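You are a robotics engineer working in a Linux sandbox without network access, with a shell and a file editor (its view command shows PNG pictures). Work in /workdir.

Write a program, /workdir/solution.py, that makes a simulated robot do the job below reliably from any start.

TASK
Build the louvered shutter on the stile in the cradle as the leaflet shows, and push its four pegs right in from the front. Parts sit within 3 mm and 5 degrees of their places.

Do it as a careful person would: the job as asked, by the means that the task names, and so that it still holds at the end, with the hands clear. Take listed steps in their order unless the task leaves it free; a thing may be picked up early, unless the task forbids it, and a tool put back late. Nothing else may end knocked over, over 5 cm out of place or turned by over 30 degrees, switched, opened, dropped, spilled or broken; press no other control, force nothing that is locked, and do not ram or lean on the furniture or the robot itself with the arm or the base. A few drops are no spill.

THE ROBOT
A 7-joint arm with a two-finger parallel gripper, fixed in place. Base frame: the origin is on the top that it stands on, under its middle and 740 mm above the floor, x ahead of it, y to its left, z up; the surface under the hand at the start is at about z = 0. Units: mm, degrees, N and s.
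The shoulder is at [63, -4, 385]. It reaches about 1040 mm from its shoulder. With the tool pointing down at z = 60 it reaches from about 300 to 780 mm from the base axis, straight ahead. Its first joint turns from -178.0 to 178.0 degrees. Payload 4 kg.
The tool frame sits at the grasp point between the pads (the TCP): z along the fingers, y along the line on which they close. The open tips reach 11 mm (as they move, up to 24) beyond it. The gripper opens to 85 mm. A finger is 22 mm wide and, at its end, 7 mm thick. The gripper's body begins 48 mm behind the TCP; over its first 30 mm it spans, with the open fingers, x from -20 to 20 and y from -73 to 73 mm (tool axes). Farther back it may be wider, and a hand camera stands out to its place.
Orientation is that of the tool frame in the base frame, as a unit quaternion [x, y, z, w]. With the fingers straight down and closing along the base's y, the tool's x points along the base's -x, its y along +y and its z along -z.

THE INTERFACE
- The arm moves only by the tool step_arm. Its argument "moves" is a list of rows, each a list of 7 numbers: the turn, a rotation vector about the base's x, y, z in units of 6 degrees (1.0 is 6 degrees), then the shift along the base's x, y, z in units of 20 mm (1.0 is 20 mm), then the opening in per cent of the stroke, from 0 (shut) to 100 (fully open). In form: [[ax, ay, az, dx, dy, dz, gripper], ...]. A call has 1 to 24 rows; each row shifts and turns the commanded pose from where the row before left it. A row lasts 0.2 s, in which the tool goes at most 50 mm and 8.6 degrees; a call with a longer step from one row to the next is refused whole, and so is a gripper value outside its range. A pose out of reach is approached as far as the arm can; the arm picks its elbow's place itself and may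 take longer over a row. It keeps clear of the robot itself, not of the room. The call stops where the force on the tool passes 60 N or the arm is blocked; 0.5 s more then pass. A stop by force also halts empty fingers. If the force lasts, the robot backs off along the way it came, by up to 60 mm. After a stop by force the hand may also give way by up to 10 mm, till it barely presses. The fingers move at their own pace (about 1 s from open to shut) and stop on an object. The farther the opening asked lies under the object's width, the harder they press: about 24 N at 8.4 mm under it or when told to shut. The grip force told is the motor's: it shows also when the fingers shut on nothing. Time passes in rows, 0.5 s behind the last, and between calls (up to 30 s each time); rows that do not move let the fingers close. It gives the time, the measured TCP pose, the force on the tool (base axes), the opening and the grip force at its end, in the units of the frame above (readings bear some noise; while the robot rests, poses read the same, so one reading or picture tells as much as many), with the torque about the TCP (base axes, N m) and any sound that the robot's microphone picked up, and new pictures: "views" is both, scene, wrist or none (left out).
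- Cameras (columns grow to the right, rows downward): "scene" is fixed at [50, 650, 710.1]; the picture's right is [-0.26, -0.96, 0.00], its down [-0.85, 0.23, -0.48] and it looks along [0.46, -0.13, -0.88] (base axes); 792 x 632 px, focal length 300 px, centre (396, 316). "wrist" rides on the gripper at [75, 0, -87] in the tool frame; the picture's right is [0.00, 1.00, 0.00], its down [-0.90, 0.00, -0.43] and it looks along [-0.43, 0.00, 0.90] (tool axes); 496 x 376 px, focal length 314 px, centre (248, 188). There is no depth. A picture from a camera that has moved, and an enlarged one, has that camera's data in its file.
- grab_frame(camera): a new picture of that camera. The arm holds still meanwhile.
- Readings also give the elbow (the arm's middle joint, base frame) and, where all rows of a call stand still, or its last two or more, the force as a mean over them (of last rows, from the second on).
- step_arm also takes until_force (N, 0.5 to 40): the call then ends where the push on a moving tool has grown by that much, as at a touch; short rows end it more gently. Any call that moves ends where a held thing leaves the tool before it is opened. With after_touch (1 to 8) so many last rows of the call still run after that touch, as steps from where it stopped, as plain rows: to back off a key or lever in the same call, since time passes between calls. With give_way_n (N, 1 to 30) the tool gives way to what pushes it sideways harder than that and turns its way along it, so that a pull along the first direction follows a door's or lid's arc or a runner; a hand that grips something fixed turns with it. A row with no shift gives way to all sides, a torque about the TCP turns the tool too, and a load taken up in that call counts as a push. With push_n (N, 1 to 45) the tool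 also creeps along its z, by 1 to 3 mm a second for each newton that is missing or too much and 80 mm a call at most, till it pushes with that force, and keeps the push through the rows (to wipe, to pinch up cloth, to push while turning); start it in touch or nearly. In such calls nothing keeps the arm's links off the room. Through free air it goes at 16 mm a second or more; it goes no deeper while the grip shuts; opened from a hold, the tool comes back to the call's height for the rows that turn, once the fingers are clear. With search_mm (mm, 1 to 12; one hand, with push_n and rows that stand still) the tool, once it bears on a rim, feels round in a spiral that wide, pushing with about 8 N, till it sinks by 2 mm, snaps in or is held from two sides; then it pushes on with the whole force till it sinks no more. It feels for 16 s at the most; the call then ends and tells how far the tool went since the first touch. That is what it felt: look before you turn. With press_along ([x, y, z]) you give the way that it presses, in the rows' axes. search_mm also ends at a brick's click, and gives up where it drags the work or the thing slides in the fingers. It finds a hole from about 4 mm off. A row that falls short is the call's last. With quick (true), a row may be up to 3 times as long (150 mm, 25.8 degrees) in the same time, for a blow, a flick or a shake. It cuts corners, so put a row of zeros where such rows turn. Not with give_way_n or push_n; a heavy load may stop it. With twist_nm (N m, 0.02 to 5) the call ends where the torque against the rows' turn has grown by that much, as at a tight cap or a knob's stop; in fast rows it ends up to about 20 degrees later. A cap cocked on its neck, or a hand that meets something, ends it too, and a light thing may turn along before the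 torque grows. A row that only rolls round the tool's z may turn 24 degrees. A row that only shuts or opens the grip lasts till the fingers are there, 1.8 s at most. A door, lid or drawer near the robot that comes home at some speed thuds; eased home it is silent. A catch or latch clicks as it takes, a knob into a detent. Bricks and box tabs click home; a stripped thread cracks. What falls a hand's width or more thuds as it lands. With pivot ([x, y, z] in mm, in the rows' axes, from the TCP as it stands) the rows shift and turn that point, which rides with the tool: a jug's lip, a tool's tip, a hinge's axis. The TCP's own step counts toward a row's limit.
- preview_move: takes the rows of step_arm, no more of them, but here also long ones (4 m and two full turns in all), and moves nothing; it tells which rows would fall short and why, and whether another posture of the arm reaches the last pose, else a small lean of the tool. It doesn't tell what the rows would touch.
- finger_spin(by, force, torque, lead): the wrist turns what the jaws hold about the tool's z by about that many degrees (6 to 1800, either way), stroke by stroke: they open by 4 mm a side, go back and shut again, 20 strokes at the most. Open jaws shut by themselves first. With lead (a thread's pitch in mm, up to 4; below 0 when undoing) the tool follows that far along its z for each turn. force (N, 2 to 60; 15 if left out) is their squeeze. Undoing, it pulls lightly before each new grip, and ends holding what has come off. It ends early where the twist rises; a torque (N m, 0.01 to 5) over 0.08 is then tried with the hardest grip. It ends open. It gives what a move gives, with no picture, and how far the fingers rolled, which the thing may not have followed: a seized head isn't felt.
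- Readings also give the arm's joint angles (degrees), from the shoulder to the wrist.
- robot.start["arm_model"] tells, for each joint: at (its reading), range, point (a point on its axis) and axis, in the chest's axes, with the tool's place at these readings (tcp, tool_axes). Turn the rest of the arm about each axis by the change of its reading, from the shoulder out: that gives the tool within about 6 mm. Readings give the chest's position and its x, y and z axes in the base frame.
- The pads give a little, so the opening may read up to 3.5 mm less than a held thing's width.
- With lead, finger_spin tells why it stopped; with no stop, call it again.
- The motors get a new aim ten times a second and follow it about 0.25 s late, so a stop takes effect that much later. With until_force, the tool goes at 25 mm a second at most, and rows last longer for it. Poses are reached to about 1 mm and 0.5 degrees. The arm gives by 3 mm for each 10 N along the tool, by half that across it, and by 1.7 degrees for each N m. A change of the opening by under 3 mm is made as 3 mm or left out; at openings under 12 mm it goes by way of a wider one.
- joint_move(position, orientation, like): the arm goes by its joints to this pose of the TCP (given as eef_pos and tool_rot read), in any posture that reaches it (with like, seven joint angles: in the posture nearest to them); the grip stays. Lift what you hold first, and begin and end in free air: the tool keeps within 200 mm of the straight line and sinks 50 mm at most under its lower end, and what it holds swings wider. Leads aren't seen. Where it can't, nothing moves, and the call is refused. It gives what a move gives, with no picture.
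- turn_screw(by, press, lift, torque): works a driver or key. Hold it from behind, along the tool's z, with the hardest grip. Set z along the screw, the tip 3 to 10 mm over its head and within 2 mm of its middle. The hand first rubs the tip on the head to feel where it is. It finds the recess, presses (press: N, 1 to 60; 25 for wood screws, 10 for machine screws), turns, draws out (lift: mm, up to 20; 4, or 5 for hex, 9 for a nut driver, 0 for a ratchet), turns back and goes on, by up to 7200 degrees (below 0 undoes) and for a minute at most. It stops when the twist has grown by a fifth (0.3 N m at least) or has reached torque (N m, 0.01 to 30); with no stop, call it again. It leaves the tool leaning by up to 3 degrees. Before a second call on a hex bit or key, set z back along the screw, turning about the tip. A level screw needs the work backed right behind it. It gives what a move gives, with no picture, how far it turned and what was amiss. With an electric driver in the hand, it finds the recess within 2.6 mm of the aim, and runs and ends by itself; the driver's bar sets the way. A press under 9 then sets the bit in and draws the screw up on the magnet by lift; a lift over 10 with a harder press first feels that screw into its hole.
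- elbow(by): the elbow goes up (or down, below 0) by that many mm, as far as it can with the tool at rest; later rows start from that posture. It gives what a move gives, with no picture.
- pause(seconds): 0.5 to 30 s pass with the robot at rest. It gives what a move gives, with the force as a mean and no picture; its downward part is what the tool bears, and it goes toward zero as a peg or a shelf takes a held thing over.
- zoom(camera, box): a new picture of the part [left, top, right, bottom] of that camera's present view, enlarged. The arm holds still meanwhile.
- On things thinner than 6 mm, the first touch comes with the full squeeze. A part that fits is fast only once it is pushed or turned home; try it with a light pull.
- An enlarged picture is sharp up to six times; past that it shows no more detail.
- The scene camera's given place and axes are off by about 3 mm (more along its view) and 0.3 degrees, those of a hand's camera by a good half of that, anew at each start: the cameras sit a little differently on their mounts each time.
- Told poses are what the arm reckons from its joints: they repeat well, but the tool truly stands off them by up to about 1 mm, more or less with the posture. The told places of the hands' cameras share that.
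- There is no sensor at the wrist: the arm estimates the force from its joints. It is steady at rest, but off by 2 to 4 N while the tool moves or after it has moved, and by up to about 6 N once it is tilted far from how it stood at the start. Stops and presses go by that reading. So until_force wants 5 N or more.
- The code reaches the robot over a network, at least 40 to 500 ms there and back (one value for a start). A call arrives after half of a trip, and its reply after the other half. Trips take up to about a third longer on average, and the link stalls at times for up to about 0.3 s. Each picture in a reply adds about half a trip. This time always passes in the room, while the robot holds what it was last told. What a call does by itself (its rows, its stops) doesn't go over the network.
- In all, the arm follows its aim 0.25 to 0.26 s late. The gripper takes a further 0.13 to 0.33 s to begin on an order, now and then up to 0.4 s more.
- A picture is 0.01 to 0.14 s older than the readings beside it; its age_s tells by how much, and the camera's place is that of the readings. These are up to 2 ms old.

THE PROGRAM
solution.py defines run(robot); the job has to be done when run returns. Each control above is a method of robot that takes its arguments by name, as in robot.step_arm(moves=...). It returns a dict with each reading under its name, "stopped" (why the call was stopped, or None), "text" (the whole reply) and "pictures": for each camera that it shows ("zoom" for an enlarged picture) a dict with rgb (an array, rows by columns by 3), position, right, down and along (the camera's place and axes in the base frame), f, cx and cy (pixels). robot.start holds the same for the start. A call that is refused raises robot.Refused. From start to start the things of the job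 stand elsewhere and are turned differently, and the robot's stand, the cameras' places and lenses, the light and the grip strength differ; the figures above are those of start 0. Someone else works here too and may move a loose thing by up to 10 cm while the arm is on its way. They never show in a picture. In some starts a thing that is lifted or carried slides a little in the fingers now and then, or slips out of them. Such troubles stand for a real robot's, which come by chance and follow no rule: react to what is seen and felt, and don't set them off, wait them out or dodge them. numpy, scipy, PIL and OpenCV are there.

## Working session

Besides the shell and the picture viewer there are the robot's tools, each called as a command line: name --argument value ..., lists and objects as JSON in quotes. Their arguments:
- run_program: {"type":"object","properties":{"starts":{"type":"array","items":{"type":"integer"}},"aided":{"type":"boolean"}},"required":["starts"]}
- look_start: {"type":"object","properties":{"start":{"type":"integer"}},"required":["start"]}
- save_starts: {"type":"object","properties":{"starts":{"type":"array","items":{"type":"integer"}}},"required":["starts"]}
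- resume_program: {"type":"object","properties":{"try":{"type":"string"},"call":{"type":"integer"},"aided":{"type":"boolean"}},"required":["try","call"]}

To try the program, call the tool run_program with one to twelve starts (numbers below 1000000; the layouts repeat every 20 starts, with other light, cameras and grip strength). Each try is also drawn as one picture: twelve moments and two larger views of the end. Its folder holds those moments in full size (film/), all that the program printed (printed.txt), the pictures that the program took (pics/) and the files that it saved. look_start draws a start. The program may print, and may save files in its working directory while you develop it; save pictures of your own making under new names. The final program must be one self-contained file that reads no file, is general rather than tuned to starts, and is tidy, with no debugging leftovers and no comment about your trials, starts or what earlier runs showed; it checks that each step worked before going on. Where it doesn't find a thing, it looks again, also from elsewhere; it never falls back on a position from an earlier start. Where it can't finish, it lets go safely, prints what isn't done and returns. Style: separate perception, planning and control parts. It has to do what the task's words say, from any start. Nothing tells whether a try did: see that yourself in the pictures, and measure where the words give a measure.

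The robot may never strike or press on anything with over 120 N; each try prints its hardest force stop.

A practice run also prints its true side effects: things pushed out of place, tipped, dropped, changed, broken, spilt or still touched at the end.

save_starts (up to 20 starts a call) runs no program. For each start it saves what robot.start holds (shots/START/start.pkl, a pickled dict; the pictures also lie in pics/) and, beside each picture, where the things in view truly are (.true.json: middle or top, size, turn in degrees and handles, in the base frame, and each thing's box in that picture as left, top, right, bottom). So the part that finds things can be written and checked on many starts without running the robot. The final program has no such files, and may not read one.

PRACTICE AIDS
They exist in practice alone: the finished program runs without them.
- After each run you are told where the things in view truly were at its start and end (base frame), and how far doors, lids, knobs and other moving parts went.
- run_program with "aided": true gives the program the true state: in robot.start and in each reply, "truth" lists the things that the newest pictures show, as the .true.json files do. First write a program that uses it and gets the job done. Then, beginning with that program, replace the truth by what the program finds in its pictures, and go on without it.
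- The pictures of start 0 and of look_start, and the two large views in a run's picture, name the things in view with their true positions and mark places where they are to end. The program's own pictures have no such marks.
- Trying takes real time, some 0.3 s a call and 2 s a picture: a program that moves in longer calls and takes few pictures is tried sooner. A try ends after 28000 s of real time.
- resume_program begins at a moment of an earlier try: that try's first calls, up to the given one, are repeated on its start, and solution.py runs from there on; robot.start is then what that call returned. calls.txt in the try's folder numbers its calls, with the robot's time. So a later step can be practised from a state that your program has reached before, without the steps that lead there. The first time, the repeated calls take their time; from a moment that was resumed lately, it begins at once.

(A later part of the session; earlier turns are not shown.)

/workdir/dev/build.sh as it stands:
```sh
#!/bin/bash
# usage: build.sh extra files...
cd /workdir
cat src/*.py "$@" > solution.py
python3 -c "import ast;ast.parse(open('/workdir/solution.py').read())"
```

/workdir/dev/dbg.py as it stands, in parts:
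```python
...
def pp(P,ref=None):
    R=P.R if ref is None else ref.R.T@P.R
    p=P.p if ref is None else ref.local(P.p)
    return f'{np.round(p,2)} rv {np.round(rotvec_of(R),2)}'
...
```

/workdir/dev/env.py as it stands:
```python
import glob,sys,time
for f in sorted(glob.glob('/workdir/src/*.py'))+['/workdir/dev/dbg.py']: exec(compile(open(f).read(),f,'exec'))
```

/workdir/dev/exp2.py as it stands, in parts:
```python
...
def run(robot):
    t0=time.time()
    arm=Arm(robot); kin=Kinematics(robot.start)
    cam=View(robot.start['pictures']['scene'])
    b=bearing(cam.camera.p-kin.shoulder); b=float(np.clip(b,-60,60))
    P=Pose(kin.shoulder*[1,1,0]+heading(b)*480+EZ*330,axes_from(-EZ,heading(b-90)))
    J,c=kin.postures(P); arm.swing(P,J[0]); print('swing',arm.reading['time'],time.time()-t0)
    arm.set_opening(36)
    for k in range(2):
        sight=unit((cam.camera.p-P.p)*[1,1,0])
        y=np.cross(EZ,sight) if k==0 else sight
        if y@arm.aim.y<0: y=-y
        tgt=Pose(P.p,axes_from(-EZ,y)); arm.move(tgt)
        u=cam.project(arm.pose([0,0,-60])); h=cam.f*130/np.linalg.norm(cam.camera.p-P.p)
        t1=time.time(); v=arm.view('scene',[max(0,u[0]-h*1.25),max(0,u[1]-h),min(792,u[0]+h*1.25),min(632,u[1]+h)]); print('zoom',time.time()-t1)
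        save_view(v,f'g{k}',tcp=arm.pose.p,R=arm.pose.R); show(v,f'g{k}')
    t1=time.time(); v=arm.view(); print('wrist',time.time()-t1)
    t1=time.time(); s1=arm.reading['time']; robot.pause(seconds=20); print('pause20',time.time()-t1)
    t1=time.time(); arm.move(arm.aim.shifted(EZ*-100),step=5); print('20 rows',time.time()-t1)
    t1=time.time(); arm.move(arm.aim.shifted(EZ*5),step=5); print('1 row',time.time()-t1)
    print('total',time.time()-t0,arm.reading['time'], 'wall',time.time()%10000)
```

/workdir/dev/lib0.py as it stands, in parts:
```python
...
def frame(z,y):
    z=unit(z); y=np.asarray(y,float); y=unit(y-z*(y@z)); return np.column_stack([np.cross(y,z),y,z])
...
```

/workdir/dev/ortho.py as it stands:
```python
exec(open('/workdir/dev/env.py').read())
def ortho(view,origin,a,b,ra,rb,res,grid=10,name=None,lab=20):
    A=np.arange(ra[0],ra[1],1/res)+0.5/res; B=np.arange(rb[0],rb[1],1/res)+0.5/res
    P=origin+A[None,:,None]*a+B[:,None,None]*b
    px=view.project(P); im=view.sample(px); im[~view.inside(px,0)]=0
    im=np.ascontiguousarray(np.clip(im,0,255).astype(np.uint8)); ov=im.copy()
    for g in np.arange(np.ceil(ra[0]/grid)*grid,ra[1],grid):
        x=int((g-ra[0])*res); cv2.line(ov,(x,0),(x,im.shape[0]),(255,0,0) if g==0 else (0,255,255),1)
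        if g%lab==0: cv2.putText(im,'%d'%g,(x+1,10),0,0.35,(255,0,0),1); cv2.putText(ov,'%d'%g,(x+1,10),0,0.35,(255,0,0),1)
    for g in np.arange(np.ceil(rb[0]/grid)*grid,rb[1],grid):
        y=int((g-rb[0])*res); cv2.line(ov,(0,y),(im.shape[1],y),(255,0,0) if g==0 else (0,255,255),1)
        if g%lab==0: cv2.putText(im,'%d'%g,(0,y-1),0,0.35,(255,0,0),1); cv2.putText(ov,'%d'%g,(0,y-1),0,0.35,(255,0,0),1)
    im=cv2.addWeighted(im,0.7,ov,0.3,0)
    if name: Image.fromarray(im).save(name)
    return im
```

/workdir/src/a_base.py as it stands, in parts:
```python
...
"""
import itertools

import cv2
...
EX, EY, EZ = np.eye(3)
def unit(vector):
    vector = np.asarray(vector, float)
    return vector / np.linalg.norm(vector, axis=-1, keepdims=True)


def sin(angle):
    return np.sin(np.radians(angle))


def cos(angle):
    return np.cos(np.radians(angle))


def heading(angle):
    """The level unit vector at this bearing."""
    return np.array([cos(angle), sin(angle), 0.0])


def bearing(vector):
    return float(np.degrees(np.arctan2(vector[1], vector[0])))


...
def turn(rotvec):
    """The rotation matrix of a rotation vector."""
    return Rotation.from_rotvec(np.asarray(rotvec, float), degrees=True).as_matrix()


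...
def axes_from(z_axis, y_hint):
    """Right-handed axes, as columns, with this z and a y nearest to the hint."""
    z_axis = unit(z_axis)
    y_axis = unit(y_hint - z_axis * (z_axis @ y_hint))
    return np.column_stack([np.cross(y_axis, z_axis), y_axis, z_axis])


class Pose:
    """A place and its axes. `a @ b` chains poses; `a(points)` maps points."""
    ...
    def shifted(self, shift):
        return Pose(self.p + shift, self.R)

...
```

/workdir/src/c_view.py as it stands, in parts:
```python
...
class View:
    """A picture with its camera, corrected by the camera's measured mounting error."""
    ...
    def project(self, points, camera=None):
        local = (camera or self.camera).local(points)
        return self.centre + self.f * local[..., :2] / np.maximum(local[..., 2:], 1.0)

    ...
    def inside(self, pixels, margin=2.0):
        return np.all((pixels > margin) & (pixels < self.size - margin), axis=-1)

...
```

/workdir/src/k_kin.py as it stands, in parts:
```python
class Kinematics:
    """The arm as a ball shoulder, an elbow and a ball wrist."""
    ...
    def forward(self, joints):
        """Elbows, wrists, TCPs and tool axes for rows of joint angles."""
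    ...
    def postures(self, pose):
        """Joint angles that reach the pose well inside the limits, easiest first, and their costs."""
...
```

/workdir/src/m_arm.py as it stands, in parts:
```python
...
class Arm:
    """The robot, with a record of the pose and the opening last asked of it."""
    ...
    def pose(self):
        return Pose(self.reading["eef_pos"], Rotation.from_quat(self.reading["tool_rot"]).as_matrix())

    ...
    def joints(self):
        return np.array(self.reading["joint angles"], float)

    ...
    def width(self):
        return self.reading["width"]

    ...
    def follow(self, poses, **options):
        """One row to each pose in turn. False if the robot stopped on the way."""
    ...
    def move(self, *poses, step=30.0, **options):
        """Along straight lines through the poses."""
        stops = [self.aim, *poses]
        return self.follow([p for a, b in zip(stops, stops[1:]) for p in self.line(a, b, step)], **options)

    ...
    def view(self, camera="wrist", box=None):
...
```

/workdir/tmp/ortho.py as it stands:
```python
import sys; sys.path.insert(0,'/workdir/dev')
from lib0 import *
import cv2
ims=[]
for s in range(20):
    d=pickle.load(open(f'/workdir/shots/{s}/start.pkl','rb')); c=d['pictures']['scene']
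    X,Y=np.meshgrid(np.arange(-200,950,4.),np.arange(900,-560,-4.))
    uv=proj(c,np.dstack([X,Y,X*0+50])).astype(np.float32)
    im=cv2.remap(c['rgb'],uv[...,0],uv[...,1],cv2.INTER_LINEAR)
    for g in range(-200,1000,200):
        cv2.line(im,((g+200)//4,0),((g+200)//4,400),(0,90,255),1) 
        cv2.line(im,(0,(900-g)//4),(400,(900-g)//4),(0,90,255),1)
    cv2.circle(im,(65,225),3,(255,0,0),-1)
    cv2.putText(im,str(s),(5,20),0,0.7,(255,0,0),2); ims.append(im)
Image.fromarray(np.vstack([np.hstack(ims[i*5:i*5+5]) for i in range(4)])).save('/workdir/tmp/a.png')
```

View /workdir/tmp/o.png

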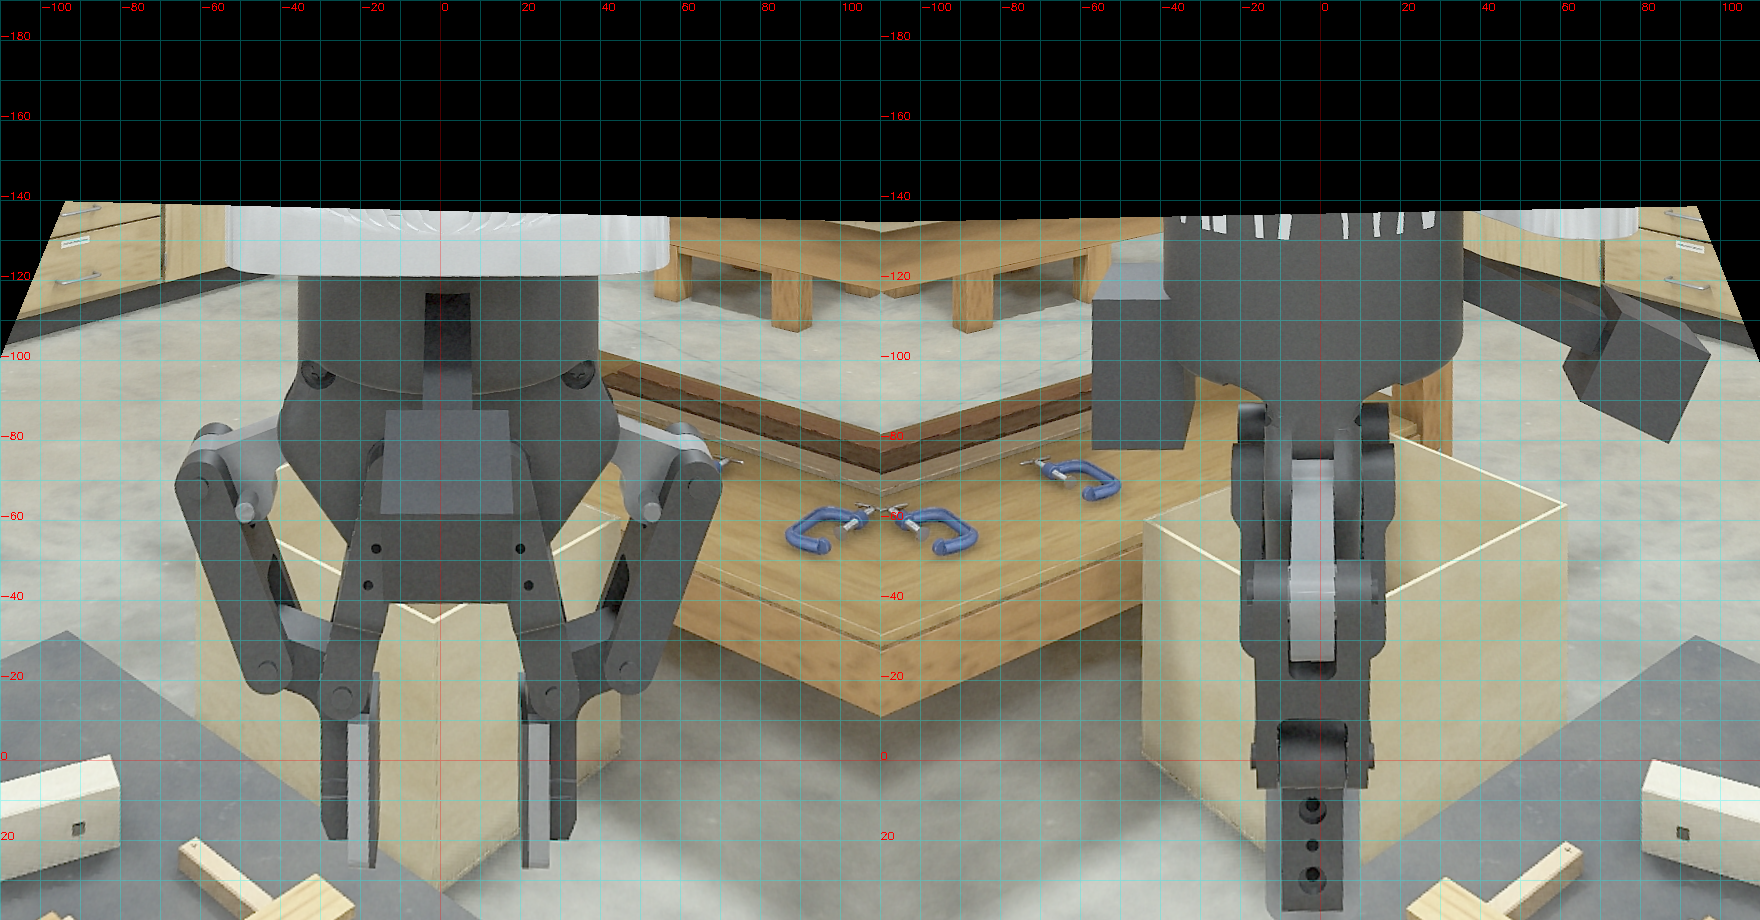

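```bash
cd /workdir; cat > tmp/t.py <<'EOF'
exec(open('/workdir/dev/ortho.py').read())
import json
for n in ('rail','peg','pegz','railz1','railz0'):
    d=pickle.load(open(f'runs/006_start16/{n}.pkl','rb')); print(n,d.keys() if n=='rail' else '', d['position'], d['along'], d['f'])
T=json.load(open(glob.glob('shots/16/pics/*scene.true.json')[0]))
for t in (T if isinstance(T,list) else T['things']): print({k:v for k,v in t.items() if k!='box'})
EOF
python3 tmp/t.py; head -c 1500 runs/006_start16/printed.txt
```

```text
rail dict_keys(['position', 'right', 'down', 'along', 'f', 'cx', 'cy', 'age_s', 'rgb', 'tcp', 'R']) [407.  533.6 286.6] [ 0.08  0.   -1.  ] 314.3
peg  [390.2 550.8 273.1] [ 0.07  0.   -1.  ] 314.3
pegz  [390.3 550.7 273.3] [ 0.07  0.   -1.  ] 1180.9
railz1  [407.  533.6 286.8] [ 0.08  0.   -1.  ] 1688.1
railz0  [407.  533.6 286.6] [ 0.08  0.   -1.  ] 1688.1
{'name': 'upper shutter stile', 'centre': [306.0, -140.0, 18.0], 'size': [390.0, 30.0, 36.0], 'yaw': 174.0, 'tilt': 0, 'foot_top_z': [0.0, 36.0]}
{'name': 'tenoned shutter rail', 'centre': [448.0, 572.0, 15.0], 'size': [45.0, 30.0, 178.0], 'yaw': 90.0, 'tilt': 90, 'foot_top_z': [0.0, 30.0]}
{'name': 'tenoned shutter rail', 'centre': [456.0, 704.0, 15.0], 'size': [45.0, 30.0, 178.0], 'yaw': 62.0, 'tilt': 90, 'foot_top_z': [0.0, 30.0]}
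{'name': 'louver slat', 'centre': [460.0, -47.0, 15.0], 'size': [32.0, 6.0, 147.0], 'yaw': 97.0, 'tilt': 90, 'foot_top_z': [12.0, 18.0]}
{'name': 'louver slat', 'centre': [459.0, 28.0, 15.0], 'size': [32.0, 6.0, 147.0], 'yaw': 88.0, 'tilt': 90, 'foot_top_z': [12.0, 18.0]}
{'name': 'louver slat', 'centre': [456.0, 81.0, 15.0], 'size': [32.0, 6.0, 147.0], 'yaw': 92.0, 'tilt': 90, 'foot_top_z': [12.0, 18.0]}
{'name': 'louver slat', 'centre': [468.0, 146.0, 15.0], 'size': [32.0, 6.0, 147.0], 'yaw': 92.0, 'tilt': 90, 'foot_top_z': [12.0, 18.0]}
{'name': 'louver slat', 'centre': [450.0, 208.0, 15.0], 'size': [32.0, 6.0, 147.0], 'yaw': 91.0, 'tilt': 90, 'foot_top_z': [12.0, 18.0]}
{'name': 'louver slat', 'centre': [448.0, 265.0, 15.0], 'size': [32.0, 6.0, 147.0], 'yaw': 85.0, 'tilt': 90, 'foot_top_z': [12.0, 18.0]}
{'name': 'louver slat', 'centre': [465.0, 328.0, 15.0], 'size': [32.0, 6.0, 147.0], 'yaw': 89.0, 'tilt': 90, 'foot_top_z': [12.0, 18.0]}
{'name': 'louver slat', 'centre': [456.0, 383.0, 15.0], 'size': [32.0, 6.0, 147.0], 'yaw': 91.0, 'tilt': 90, 'foot_top_z': [12.0, 18.0]}
{'name': 'louver slat', 'centre': [473.0, 435.0, 15.0], 'size': [32.0, 6.0, 147.0], 'yaw': 92.0, 'tilt': 90, 'foot_top_z': [12.0, 18.0]}
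{'name': 'louver slat', 'centre': [477.0, 505.0, 15.0], 'size': [32.0, 6.0, 147.0], 'yaw': 94.0, 'tilt': 90, 'foot_top_z': [12.0, 18.0]}
{'name': 'square walnut peg', 'centre': [296.0, 498.0, 8.0], 'size': [16.0, 46.0, 16.0], 'yaw': 6.0, 'tilt': 0, 'foot_top_z': [0.0, 16.0]}
{'name': 'square walnut peg', 'centre': [355.0, 497.0, 8.0], 'size': [16.0, 46.0, 16.0], 'yaw': 68.0, 'tilt': 0, 'foot_top_z': [0.0, 16.0]}
{'name': 'square walnut peg', 'centre': [314.0, 645.0, 8.0], 'size': [16.0, 46.0, 16.0], 'yaw': 125.0, 'tilt': 0, 'foot_top_z': [0.0, 16.0]}
go [478.5 572.  149.3] err [-32.4 -37.1  29.3] 4.16 F [-1.7, -0.1, 2.7] q [46.7, 82.3, -8.9, 3.3, -7.5, 108.3, 129.7] t 3.2
go [344.5 645.   95.3] err [ 84.1 -93.3  69.6] 3.8 F [-1.4, -0.3, 3.4] q [48.6, 84.3, -7.4, 1.4, -9.6, 108.0, 128.0] t 5.4
go [400 100 250] err [-0.2  0.1  0.7] 0.36 F [-0.2, 0.5, -1.5] q [14.3, 18.5, -2.1, 116.8, 0.5, 44.6, 157.5] t 9.6
go [ 306. -140.  218.] err [ 0.7 -0.3 -0.7] 0.07 F [-1.7, -0.6, 0.6] q [-65.6, 21.8, -45.0, 130.4, 26.1, 36.7, 175.2] t 11.9
go [ 306. -140.   68.] err [-0.5  0.7  0.7] 0.28 F [-1.9, -0.7, 1.7] q [-27.9, 42.9, 2.3, 137.9, 59.5, -1.6, 143.9] t 13.5
go [ 306. -140.   18.] err [-0.2 -0.8 -0.5] 0.0 F [-1.7, -0.1, 1.9] q [-16.9, 54.3, 17.0, 137.0, 53.8, -16.8, 148.2] t 14.9
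grip 0 30.0 40.2 17.2
go [ 406. -140.  318.] err [ 0.5  0.3 -5.2] 0.16 F [-1.7, -1.5, -1.3] q [-68.6, 29.5, -67.0, 106.3, 30.1, 64.5, 164.7] t 20.1
go [450 300 350] err [-0.6 -2.  -0.1] 0.35 F [-1.4, 1.3, -0.3] q [9.4, 35.5, -48.9, 79.9, 26.6, 76.6, 85.0] t 23.8
go [400 470 450] err [-0.4  2.5 -0.3] 0.38 F [1.8, -5.0, -4.5] q [28.6, 62.6, -35.4, 132.2, 20.3, -116.8, 125.5] t 28.9
[[-0.80684973 -0.24296903  0.53847894]
 [ 0.59071958 -0.34204611  0.73079056]
 [ 0.00662515  0.90772821  0.41950638]]
```

```bash
cd /workdir; cat > tmp/t.py <<'EOF'
exec(open('/workdir/dev/ortho.py').read())
v=View(pickle.load(open(f'runs/006_start16/rail.pkl','rb')))
a=ortho(v,np.array([448,572,30.]),EY,EX,(-35,35),(-100,100),5)
b=ortho(v,np.array([448,572,20.]),EY,EX,(-35,35),(-100,100),5)
v2=View(pickle.load(open(f'runs/006_start16/railz1.pkl','rb')))
c=ortho(v2,np.array([448,572,20.]),EY,EX,(-25,10),(55,95),15,grid=5,lab=5)
v3=View(pickle.load(open(f'runs/006_start16/pegz.pkl','rb')))
d=ortho(v3,np.array([448,572,30.]),EY,EX,(-30,30),(-90,-50),10,grid=5,lab=5)
H=1000
def pad(i): return np.pad(i,((0,H-i.shape[0]),(0,4),(0,0)))
Image.fromarray(np.hstack([pad(x) for x in (a,b,c,d)])).save('tmp/o.png')
EOF
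python3 tmp/t.py
```

```text
(no output)
```

View /workdir/tmp/o.png

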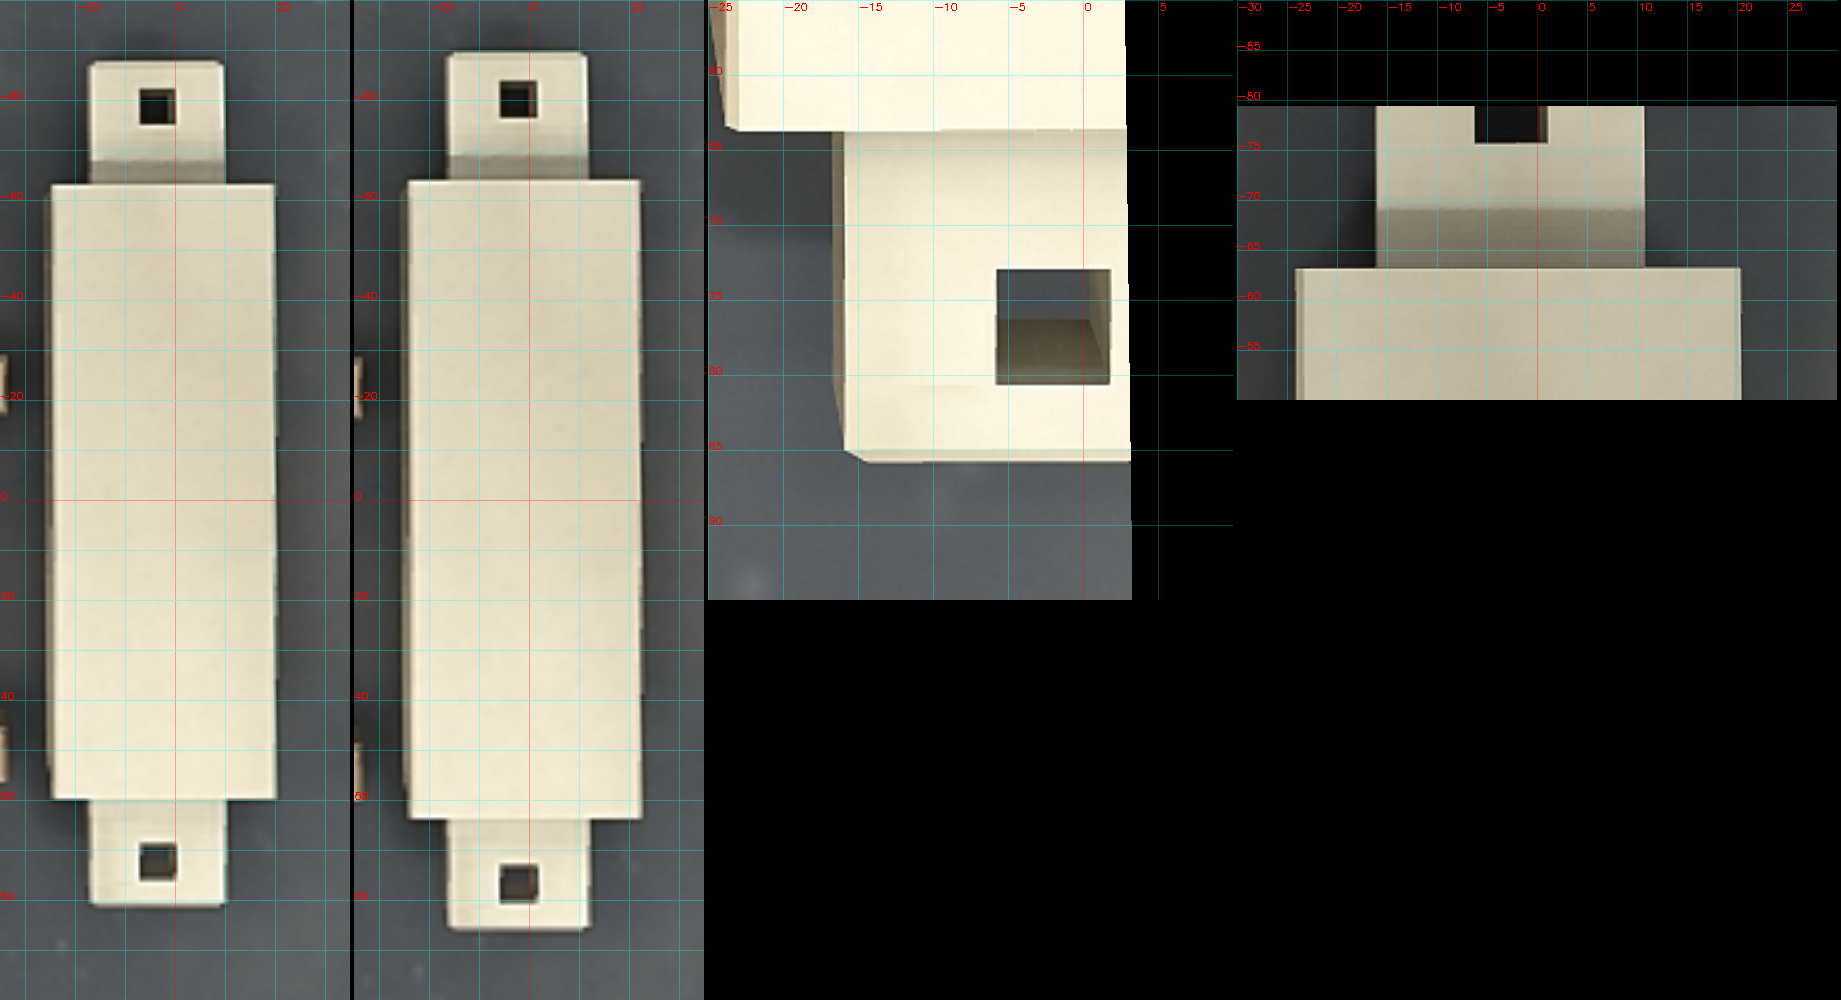

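```bash
cd /workdir; cat > tmp/t.py <<'EOF'
exec(open('/workdir/dev/env.py').read())
ims=[]
for s in range(20):
    d=pickle.load(open(f'shots/{s}/start.pkl','rb')); v=View(d['pictures']['scene'])
    c=v.project(np.array([[x,y,z] for x in (0,450) for y in (0,700) for z in (0,)],float)); m=c.mean(0); h=v.f*0.62
    x0,y0=int(m[0]-h*1.2),int(m[1]-h*0.9)
    im=Image.fromarray(d['pictures']['scene']['rgb']).crop((x0,y0,int(x0+2.4*h),int(y0+1.8*h))).resize((480,360),Image.LANCZOS)
    im=np.array(im); cv2.putText(im,str(s),(3,20),0,0.7,(255,0,0),2); ims.append(im)
Image.fromarray(np.vstack([np.hstack(ims[i:i+4]) for i in range(0,20,4)])).save('tmp/o.png')
EOF
python3 tmp/t.py
```

```text
(no output)
```

View /workdir/tmp/o.png

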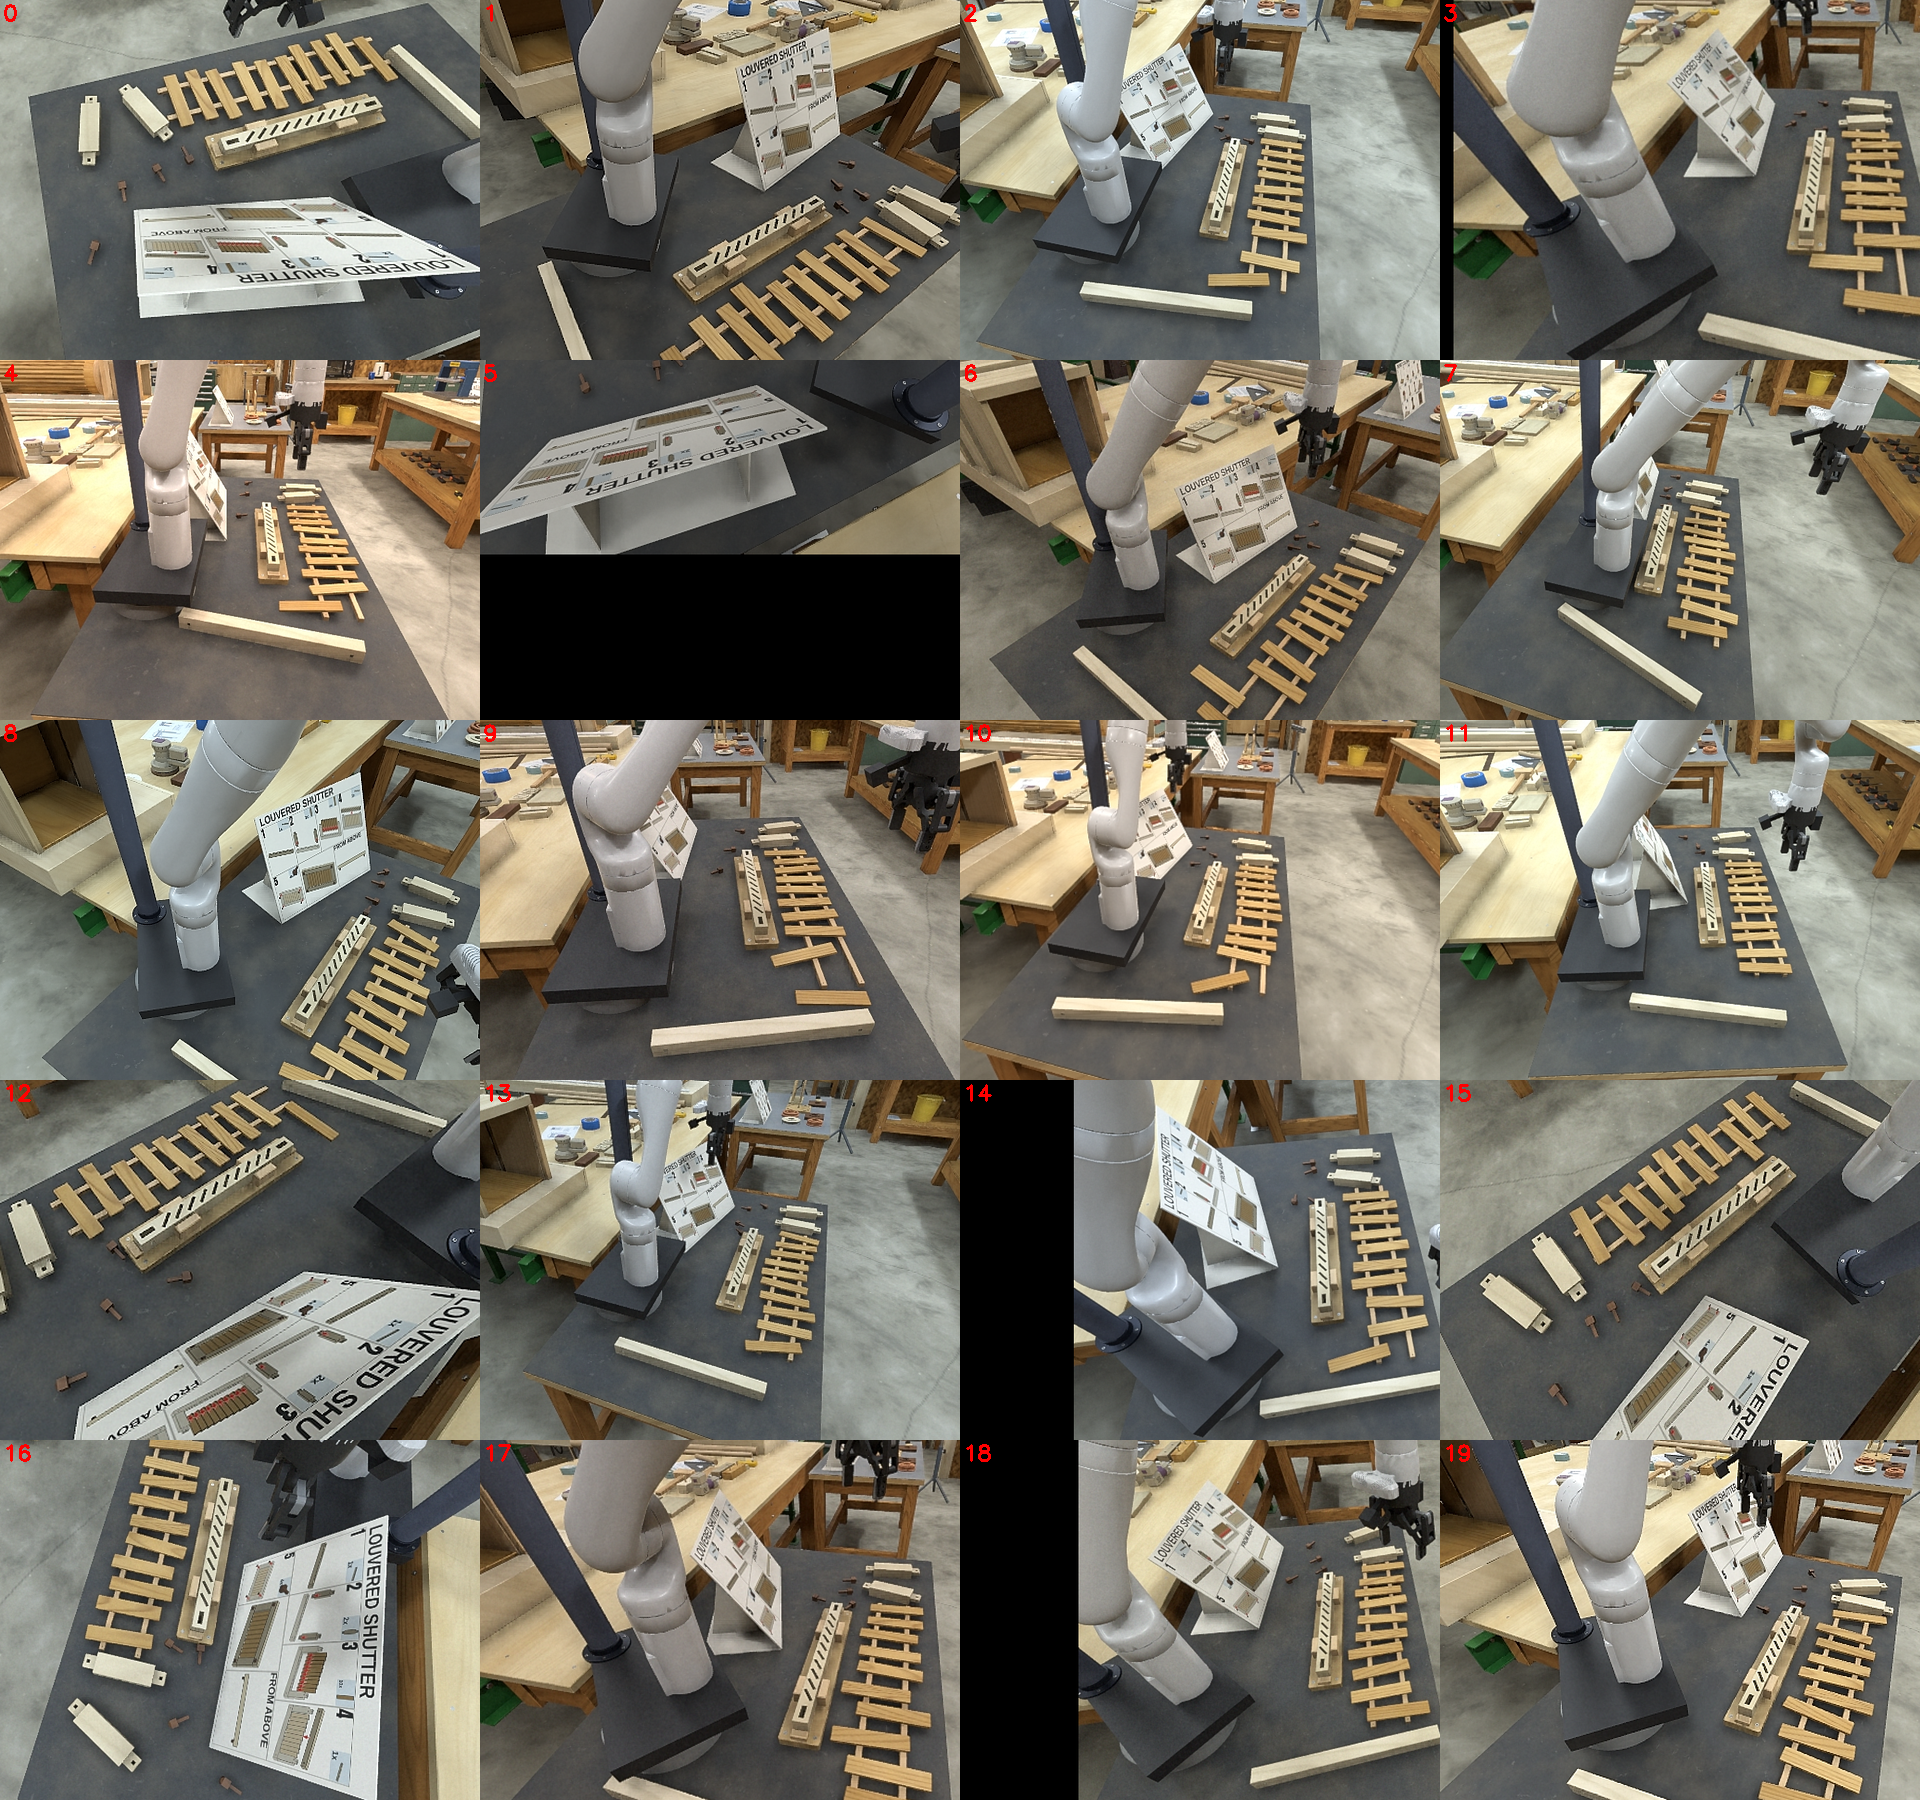

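```bash
cd /workdir; cat > tmp/t.py <<'EOF'
exec(open('/workdir/dev/ortho.py').read())
ims=[]
for s in (2,8,13,15,18,10):
    d=pickle.load(open(f'shots/{s}/start.pkl','rb')); v=View(d['pictures']['scene']); v.rgb=255*(v.rgb/255)**0.6
    print(s,d['chest position'],v.camera.p, d['eef_pos'], d['joint angles'])
    ims.append(ortho(v,np.array([0,0,100.]),EX,-EY,(-160,200),(-160,160),1.6,grid=20,lab=40))
Image.fromarray(np.vstack([np.hstack(ims[:3]),np.hstack(ims[3:])])).save('tmp/o.png')
print([pickle.load(open(f'shots/{s}/start.pkl','rb'))['chest position'][2] for s in range(20)])
print(d.keys())
EOF
python3 tmp/t.py
```

```text
2 [0.1, -0.2, 384.9] [ 400. -500.  710.] [269.9, 398.0, 307.0] [56.0, 24.9, -8.7, 94.0, 4.2, 61.4, 114.2]
8 [0.0, -0.1, 384.8] [  50.  -500.   710.1] [420.1, -344.2, 266.2] [-41.5, 32.9, 3.7, 88.2, -2.4, 58.9, -134.1]
13 [0.1, 0.1, 384.6] [ 400. -650.  710.] [141.0, 451.7, 300.9] [74.4, 26.2, -7.7, 93.0, 3.9, 60.9, 96.8]
15 [-0.1, 0.0, 384.7] [ 50. 500. 710.] [536.0, 176.6, 285.4] [-1.9, 38.5, -38.4, 83.3, 24.9, 66.8, 139.8]
18 [0.1, 0.1, 384.7] [  50.  -650.   710.1] [491.2, -270.9, 325.0] [-17.0, 31.9, 25.5, 80.7, -13.9, 70.5, -136.3]
10 [-0.1, 0.0, 384.8] [ 400. -650.  710.] [102.2, 448.3, 353.7] [80.0, 22.1, -6.4, 88.9, 2.6, 69.2, 93.2]
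[384.8, 384.8, 384.9, 384.7, 384.7, 384.8, 384.8, 385.0, 384.8, 384.9, 384.8, 384.7, 384.7, 384.6, 384.8, 384.7, 384.8, 384.8, 384.7, 384.7]
dict_keys(['stopped', 'text', 'time', 'eef_pos', 'tool_rot', 'ft_force', 'wrist_torque', 'width', 'grip_force', 'joint angles', 'elbow', 'chest position', 'chest axes', 'pictures', 'arm_model'])
```

View /workdir/tmp/o.png

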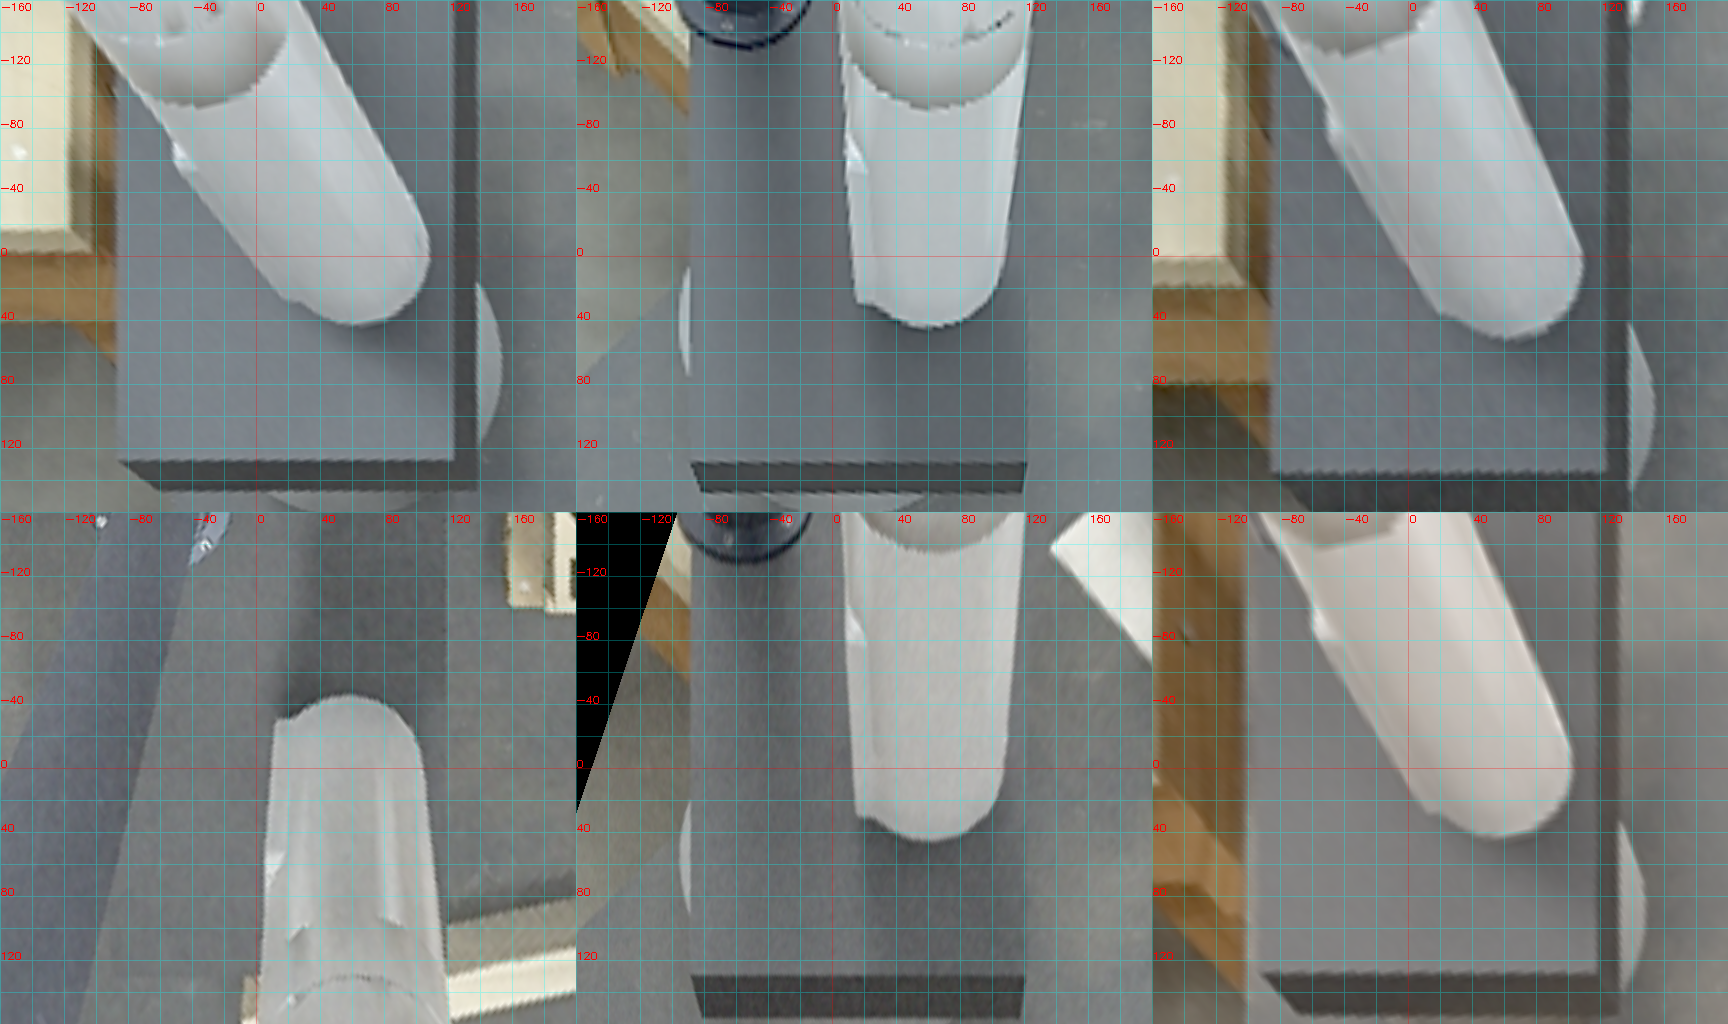

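```bash
cd /workdir; python3 - <<'EOF'
s=open('src/a_base.py').read()
s=s.replace("import itertools\n","import functools\nimport itertools\n")
s+='''class Solid:
    """A union of boxes, each with its middle, half sizes and axes."""

    def __init__(self, centres=(), halves=(), axes=()):
        self.centres, self.halves = np.reshape(centres, (-1, 3)), np.reshape(halves, (-1, 3))
        self.axes = np.reshape(axes, (-1, 3, 3))

    @staticmethod
    def box(xs, ys, zs):
        spans = np.array([xs, ys, zs], float)
        return Solid(spans.mean(axis=1), np.ptp(spans, axis=1) / 2, np.eye(3))

    def __add__(self, other):
        return Solid(np.vstack([self.centres, other.centres]), np.vstack([self.halves, other.halves]),
                     np.concatenate([self.axes, other.axes]))

    def at(self, pose):
        return Solid(pose(self.centres), self.halves, pose.R @ self.axes)

    def grown(self, margin):
        return Solid(self.centres, self.halves + margin, self.axes)

    def near(self, point, radius):
        keep = self._distances(point[None])[:, 0] < radius
        return Solid(self.centres[keep], self.halves[keep], self.axes[keep])

    def _local(self, points):
        return (points[None] - self.centres[:, None]) @ self.axes

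    def _distances(self, points):
        beyond = np.abs(self._local(points)) - self.halves[:, None]
        outside = np.maximum(beyond, 0)
        return np.sqrt(np.einsum("ijk,ijk->ij", outside, outside)) + np.minimum(beyond.max(axis=2), 0)

    def distance(self, points):
        """How far each point lies outside the solid; below zero if inside."""
        return self._distances(points).min(axis=0, initial=1e3)

    def hides(self, eye, points):
        """Whether the solid stands between the eye and each point."""
        start = self._local(eye[None])
        run = self._local(points) - start
        run[np.abs(run) < 1e-9] = 1e-9
        first, second = (-self.halves[:, None] - start) / run, (self.halves[:, None] - start) / run
        enters, leaves = np.minimum(first, second).max(axis=2), np.maximum(first, second).min(axis=2)
        return np.any((enters < leaves) & (enters < 1) & (leaves > 0), axis=0)

    def corners(self):
        signs = np.array(list(itertools.product((-1, 1), repeat=3)))
        return self.centres[:, None] + (signs * self.halves[:, None]) @ self.axes.transpose(0, 2, 1)

    def skin(self, spacing):
        """Points all over the surface."""
        clouds = []
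        for centre, half, axes in zip(self.centres, self.halves, self.axes):
            ticks = [np.linspace(-1, 1, int(np.ceil(2 * h / spacing)) + 1) for h in half]
            grid = np.stack(np.meshgrid(*ticks), axis=-1).reshape(-1, 3)
            clouds.append(centre + (grid[np.abs(grid).max(axis=1) == 1] * half) @ axes.T)
        return np.vstack(clouds)


'''
open('src/a_base.py','w').write(s)
EOF
cat > src/b_parts.py <<'EOF'
# -----------------------------------------------------------------------------
# The hand, in the tool frame, and the robot's stand, in the base frame.

def tip_reach(opening):
    """How far the fingertips reach beyond the TCP; they move on arcs."""
    return np.sqrt(57.15 ** 2 - (opening / 2 - 5.5) ** 2) - 32.65


def strut(start, end, half_x, half_y):
    """A box that runs between two (y, z) points of the tool's middle plane."""
    start, end = np.array([0, *start], float), np.array([0, *end], float)
    axes = axes_from(end - start, np.cross(end - start, EX))
    return Solid((start + end) / 2, [half_x, half_y, np.linalg.norm(end - start) / 2], axes)


def finger_solids(opening):
    """The two fingers' ends, and their links."""
    gap, tip = opening / 2, tip_reach(opening)
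    end = Solid.box((-11, 11), (gap, gap + 7), (tip - 37.5, tip))
    end += Solid.box((-7.5, 7.5), (gap + 6, gap + 13.5), (tip - 40, tip - 5))
    links = strut((gap + 8, tip - 9), (gap + 26, tip - 52), 7.5, 5)
    links += Solid.box((-14, 14), (gap, gap + 31), (tip - 60, tip - 41))
    links += strut((gap + 25, tip - 54), (53 + opening / 6, -84), 17, 7)
    links += strut((gap + 7, tip - 47), (13, -75), 19, 6)
    opposite = Pose(axes=turn(180 * EZ))
    return end + end.at(opposite), links + links.at(opposite)


PALM = (Solid.box((-20, 20), (-60, 60), (-95, -70)) + Solid.box((-20, 20), (-25, 25), (-70, -48))
        + Solid.box((-38, 38), (-22, 22), (-170, -88)) + Solid.box((-25, 25), (-42, 42), (-170, -80))
        + Solid.box((-57, -30), (-18, 18), (-125, -83)) + Solid.box((30, 78), (-46, 46), (-172, -135)))
HAND_CAMERA = Solid.box((-13, 13), (-13, 13), (-26, 1)).at(Pose([75, 0, -87], turn(-25.5 * EY)))
STAND = (Solid.box((-90, 120), (-130, 190), (78, 100)) + Solid.box((-100, 100), (-100, 100), (0, 80))
         + Solid.box((12, 108), (-48, 48), (100, 440)) + Solid.box((-85, -25), (110, 190), (100, 900)))


def hand_solid(opening):
    return sum(finger_solids(opening), PALM)


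@functools.lru_cache(maxsize=None)
def hand_skin(opening):
    ends, links = finger_solids(opening)
    return np.vstack([ends.skin(5.0), links.skin(10.0), (PALM + HAND_CAMERA).skin(20.0)])


# -----------------------------------------------------------------------------
# The parts. A stile's frame has x along it, z up and its origin in the middle
# of the slotted face; a slat's or rail's has z along it, y across its width.
STILE_LENGTH, STILE_WIDTH, STILE_HEIGHT = 390.0, 30.0, 36.0
STILE_TOP = 54.0
SLOT_X = (np.arange(10) - 4.5) * 29.0
SLOT_ANGLE, SLOT_LENGTH, SLOT_WIDTH = 35.0, 32.7, 6.6
MORTISE_X, MORTISE_LENGTH, MORTISE_WIDTH = np.array([-172.0, 172.0]), 28.7, 10.6
SLAT_LENGTH, SLAT_WIDTH, SLAT_THICKNESS = 147.0, 32.0, 6.0
CHAMFER = 1.5

EOF
cat > dev/exp3.py <<'EOF'
def joint_path(kin,q0,q1,step=40,spin=7.5):
    s=np.linspace(0,1,201)[:,None]; Q=q0+s*(q1-q0); _,_,p,R=kin.forward(Q)
    d=np.maximum(np.linalg.norm(np.diff(p,axis=0),axis=1)/step,np.degrees(Rotation.from_matrix(R[1:]@R[:-1].transpose(0,2,1)).magnitude())/spin)
    c=np.r_[0,np.cumsum(d)]; n=max(1,int(np.ceil(c[-1]))); ss=np.interp(np.arange(1,n+1)/n*c[-1],c,s[:,0])
    _,_,p,R=kin.forward(q0+ss[:,None]*(q1-q0)); return [Pose(a,b) for a,b in zip(p,R)]
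def run(robot):
    arm=Arm(robot); kin=Kinematics(robot.start)
    def go(P):
        J,c=kin.postures(P); t=arm.reading['time']
        if not len(J): print('no posture',P.p); return
        q=J[np.argmin(c+np.abs(J-arm.joints).sum(1)/400)]
        path=joint_path(kin,arm.joints,q); path[-1]=P
        ok=arm.follow(path); print('go',q.round(0),'->',arm.joints.round(0),ok,'rows',len(path),'dt',round(arm.reading['time']-t,1),'err',pp(arm.pose,P))
    def look_pose(target,height,out,lean=20):
        z=-EZ*cos(lean)+out*sin(lean); R=axes_from(z,np.cross(z,out)); 
        if R[:,0]@out<0: R=R@turn(180*EZ)
        cam=Pose([0,0,0],R)@Pose([75,0,-87],turn(-25.5*EY))
        eye=target+cam.z*(height-target[2])/cam.z[2]
        return Pose(eye-cam.p,R)
    S=[t['centre'] for t in robot.start['truth'] if 'slat' in t['name']]
    S=np.array(S); d=np.linalg.svd(S[:,:2]-S[:,:2].mean(0))[2][0]; ang=np.round(bearing(d if d[1]>0 else -d)/45)*45
    u=heading(ang); v=heading(ang-90); c=np.median(S,axis=0)*[1,1,0]-150*v
    arm.move(arm.aim.shifted(EZ*(430-arm.aim.p[2])),step=45)
    go(look_pose(np.array([60,0,0])+heading(30)*370,560,heading(30))); arm.view()
    for du,dv in ((-330,90),(30,70),(390,30)):
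        t=c+du*u+dv*v; o=unit(unit(t-[60,0,0])+v)
        go(look_pose(t,540,o,22)); arm.view()
    for yaw in (0,-80,80):
        t=c+EZ*54+v*20
        go(look_pose(t,330,heading(ang-90+yaw),15)); arm.view()
EOF
dev/build.sh dev/dbg.py dev/exp3.py; python3 -c "
exec(open('/workdir/dev/env.py').read()); print(len(hand_skin(32)))"
```

```text
1400
```

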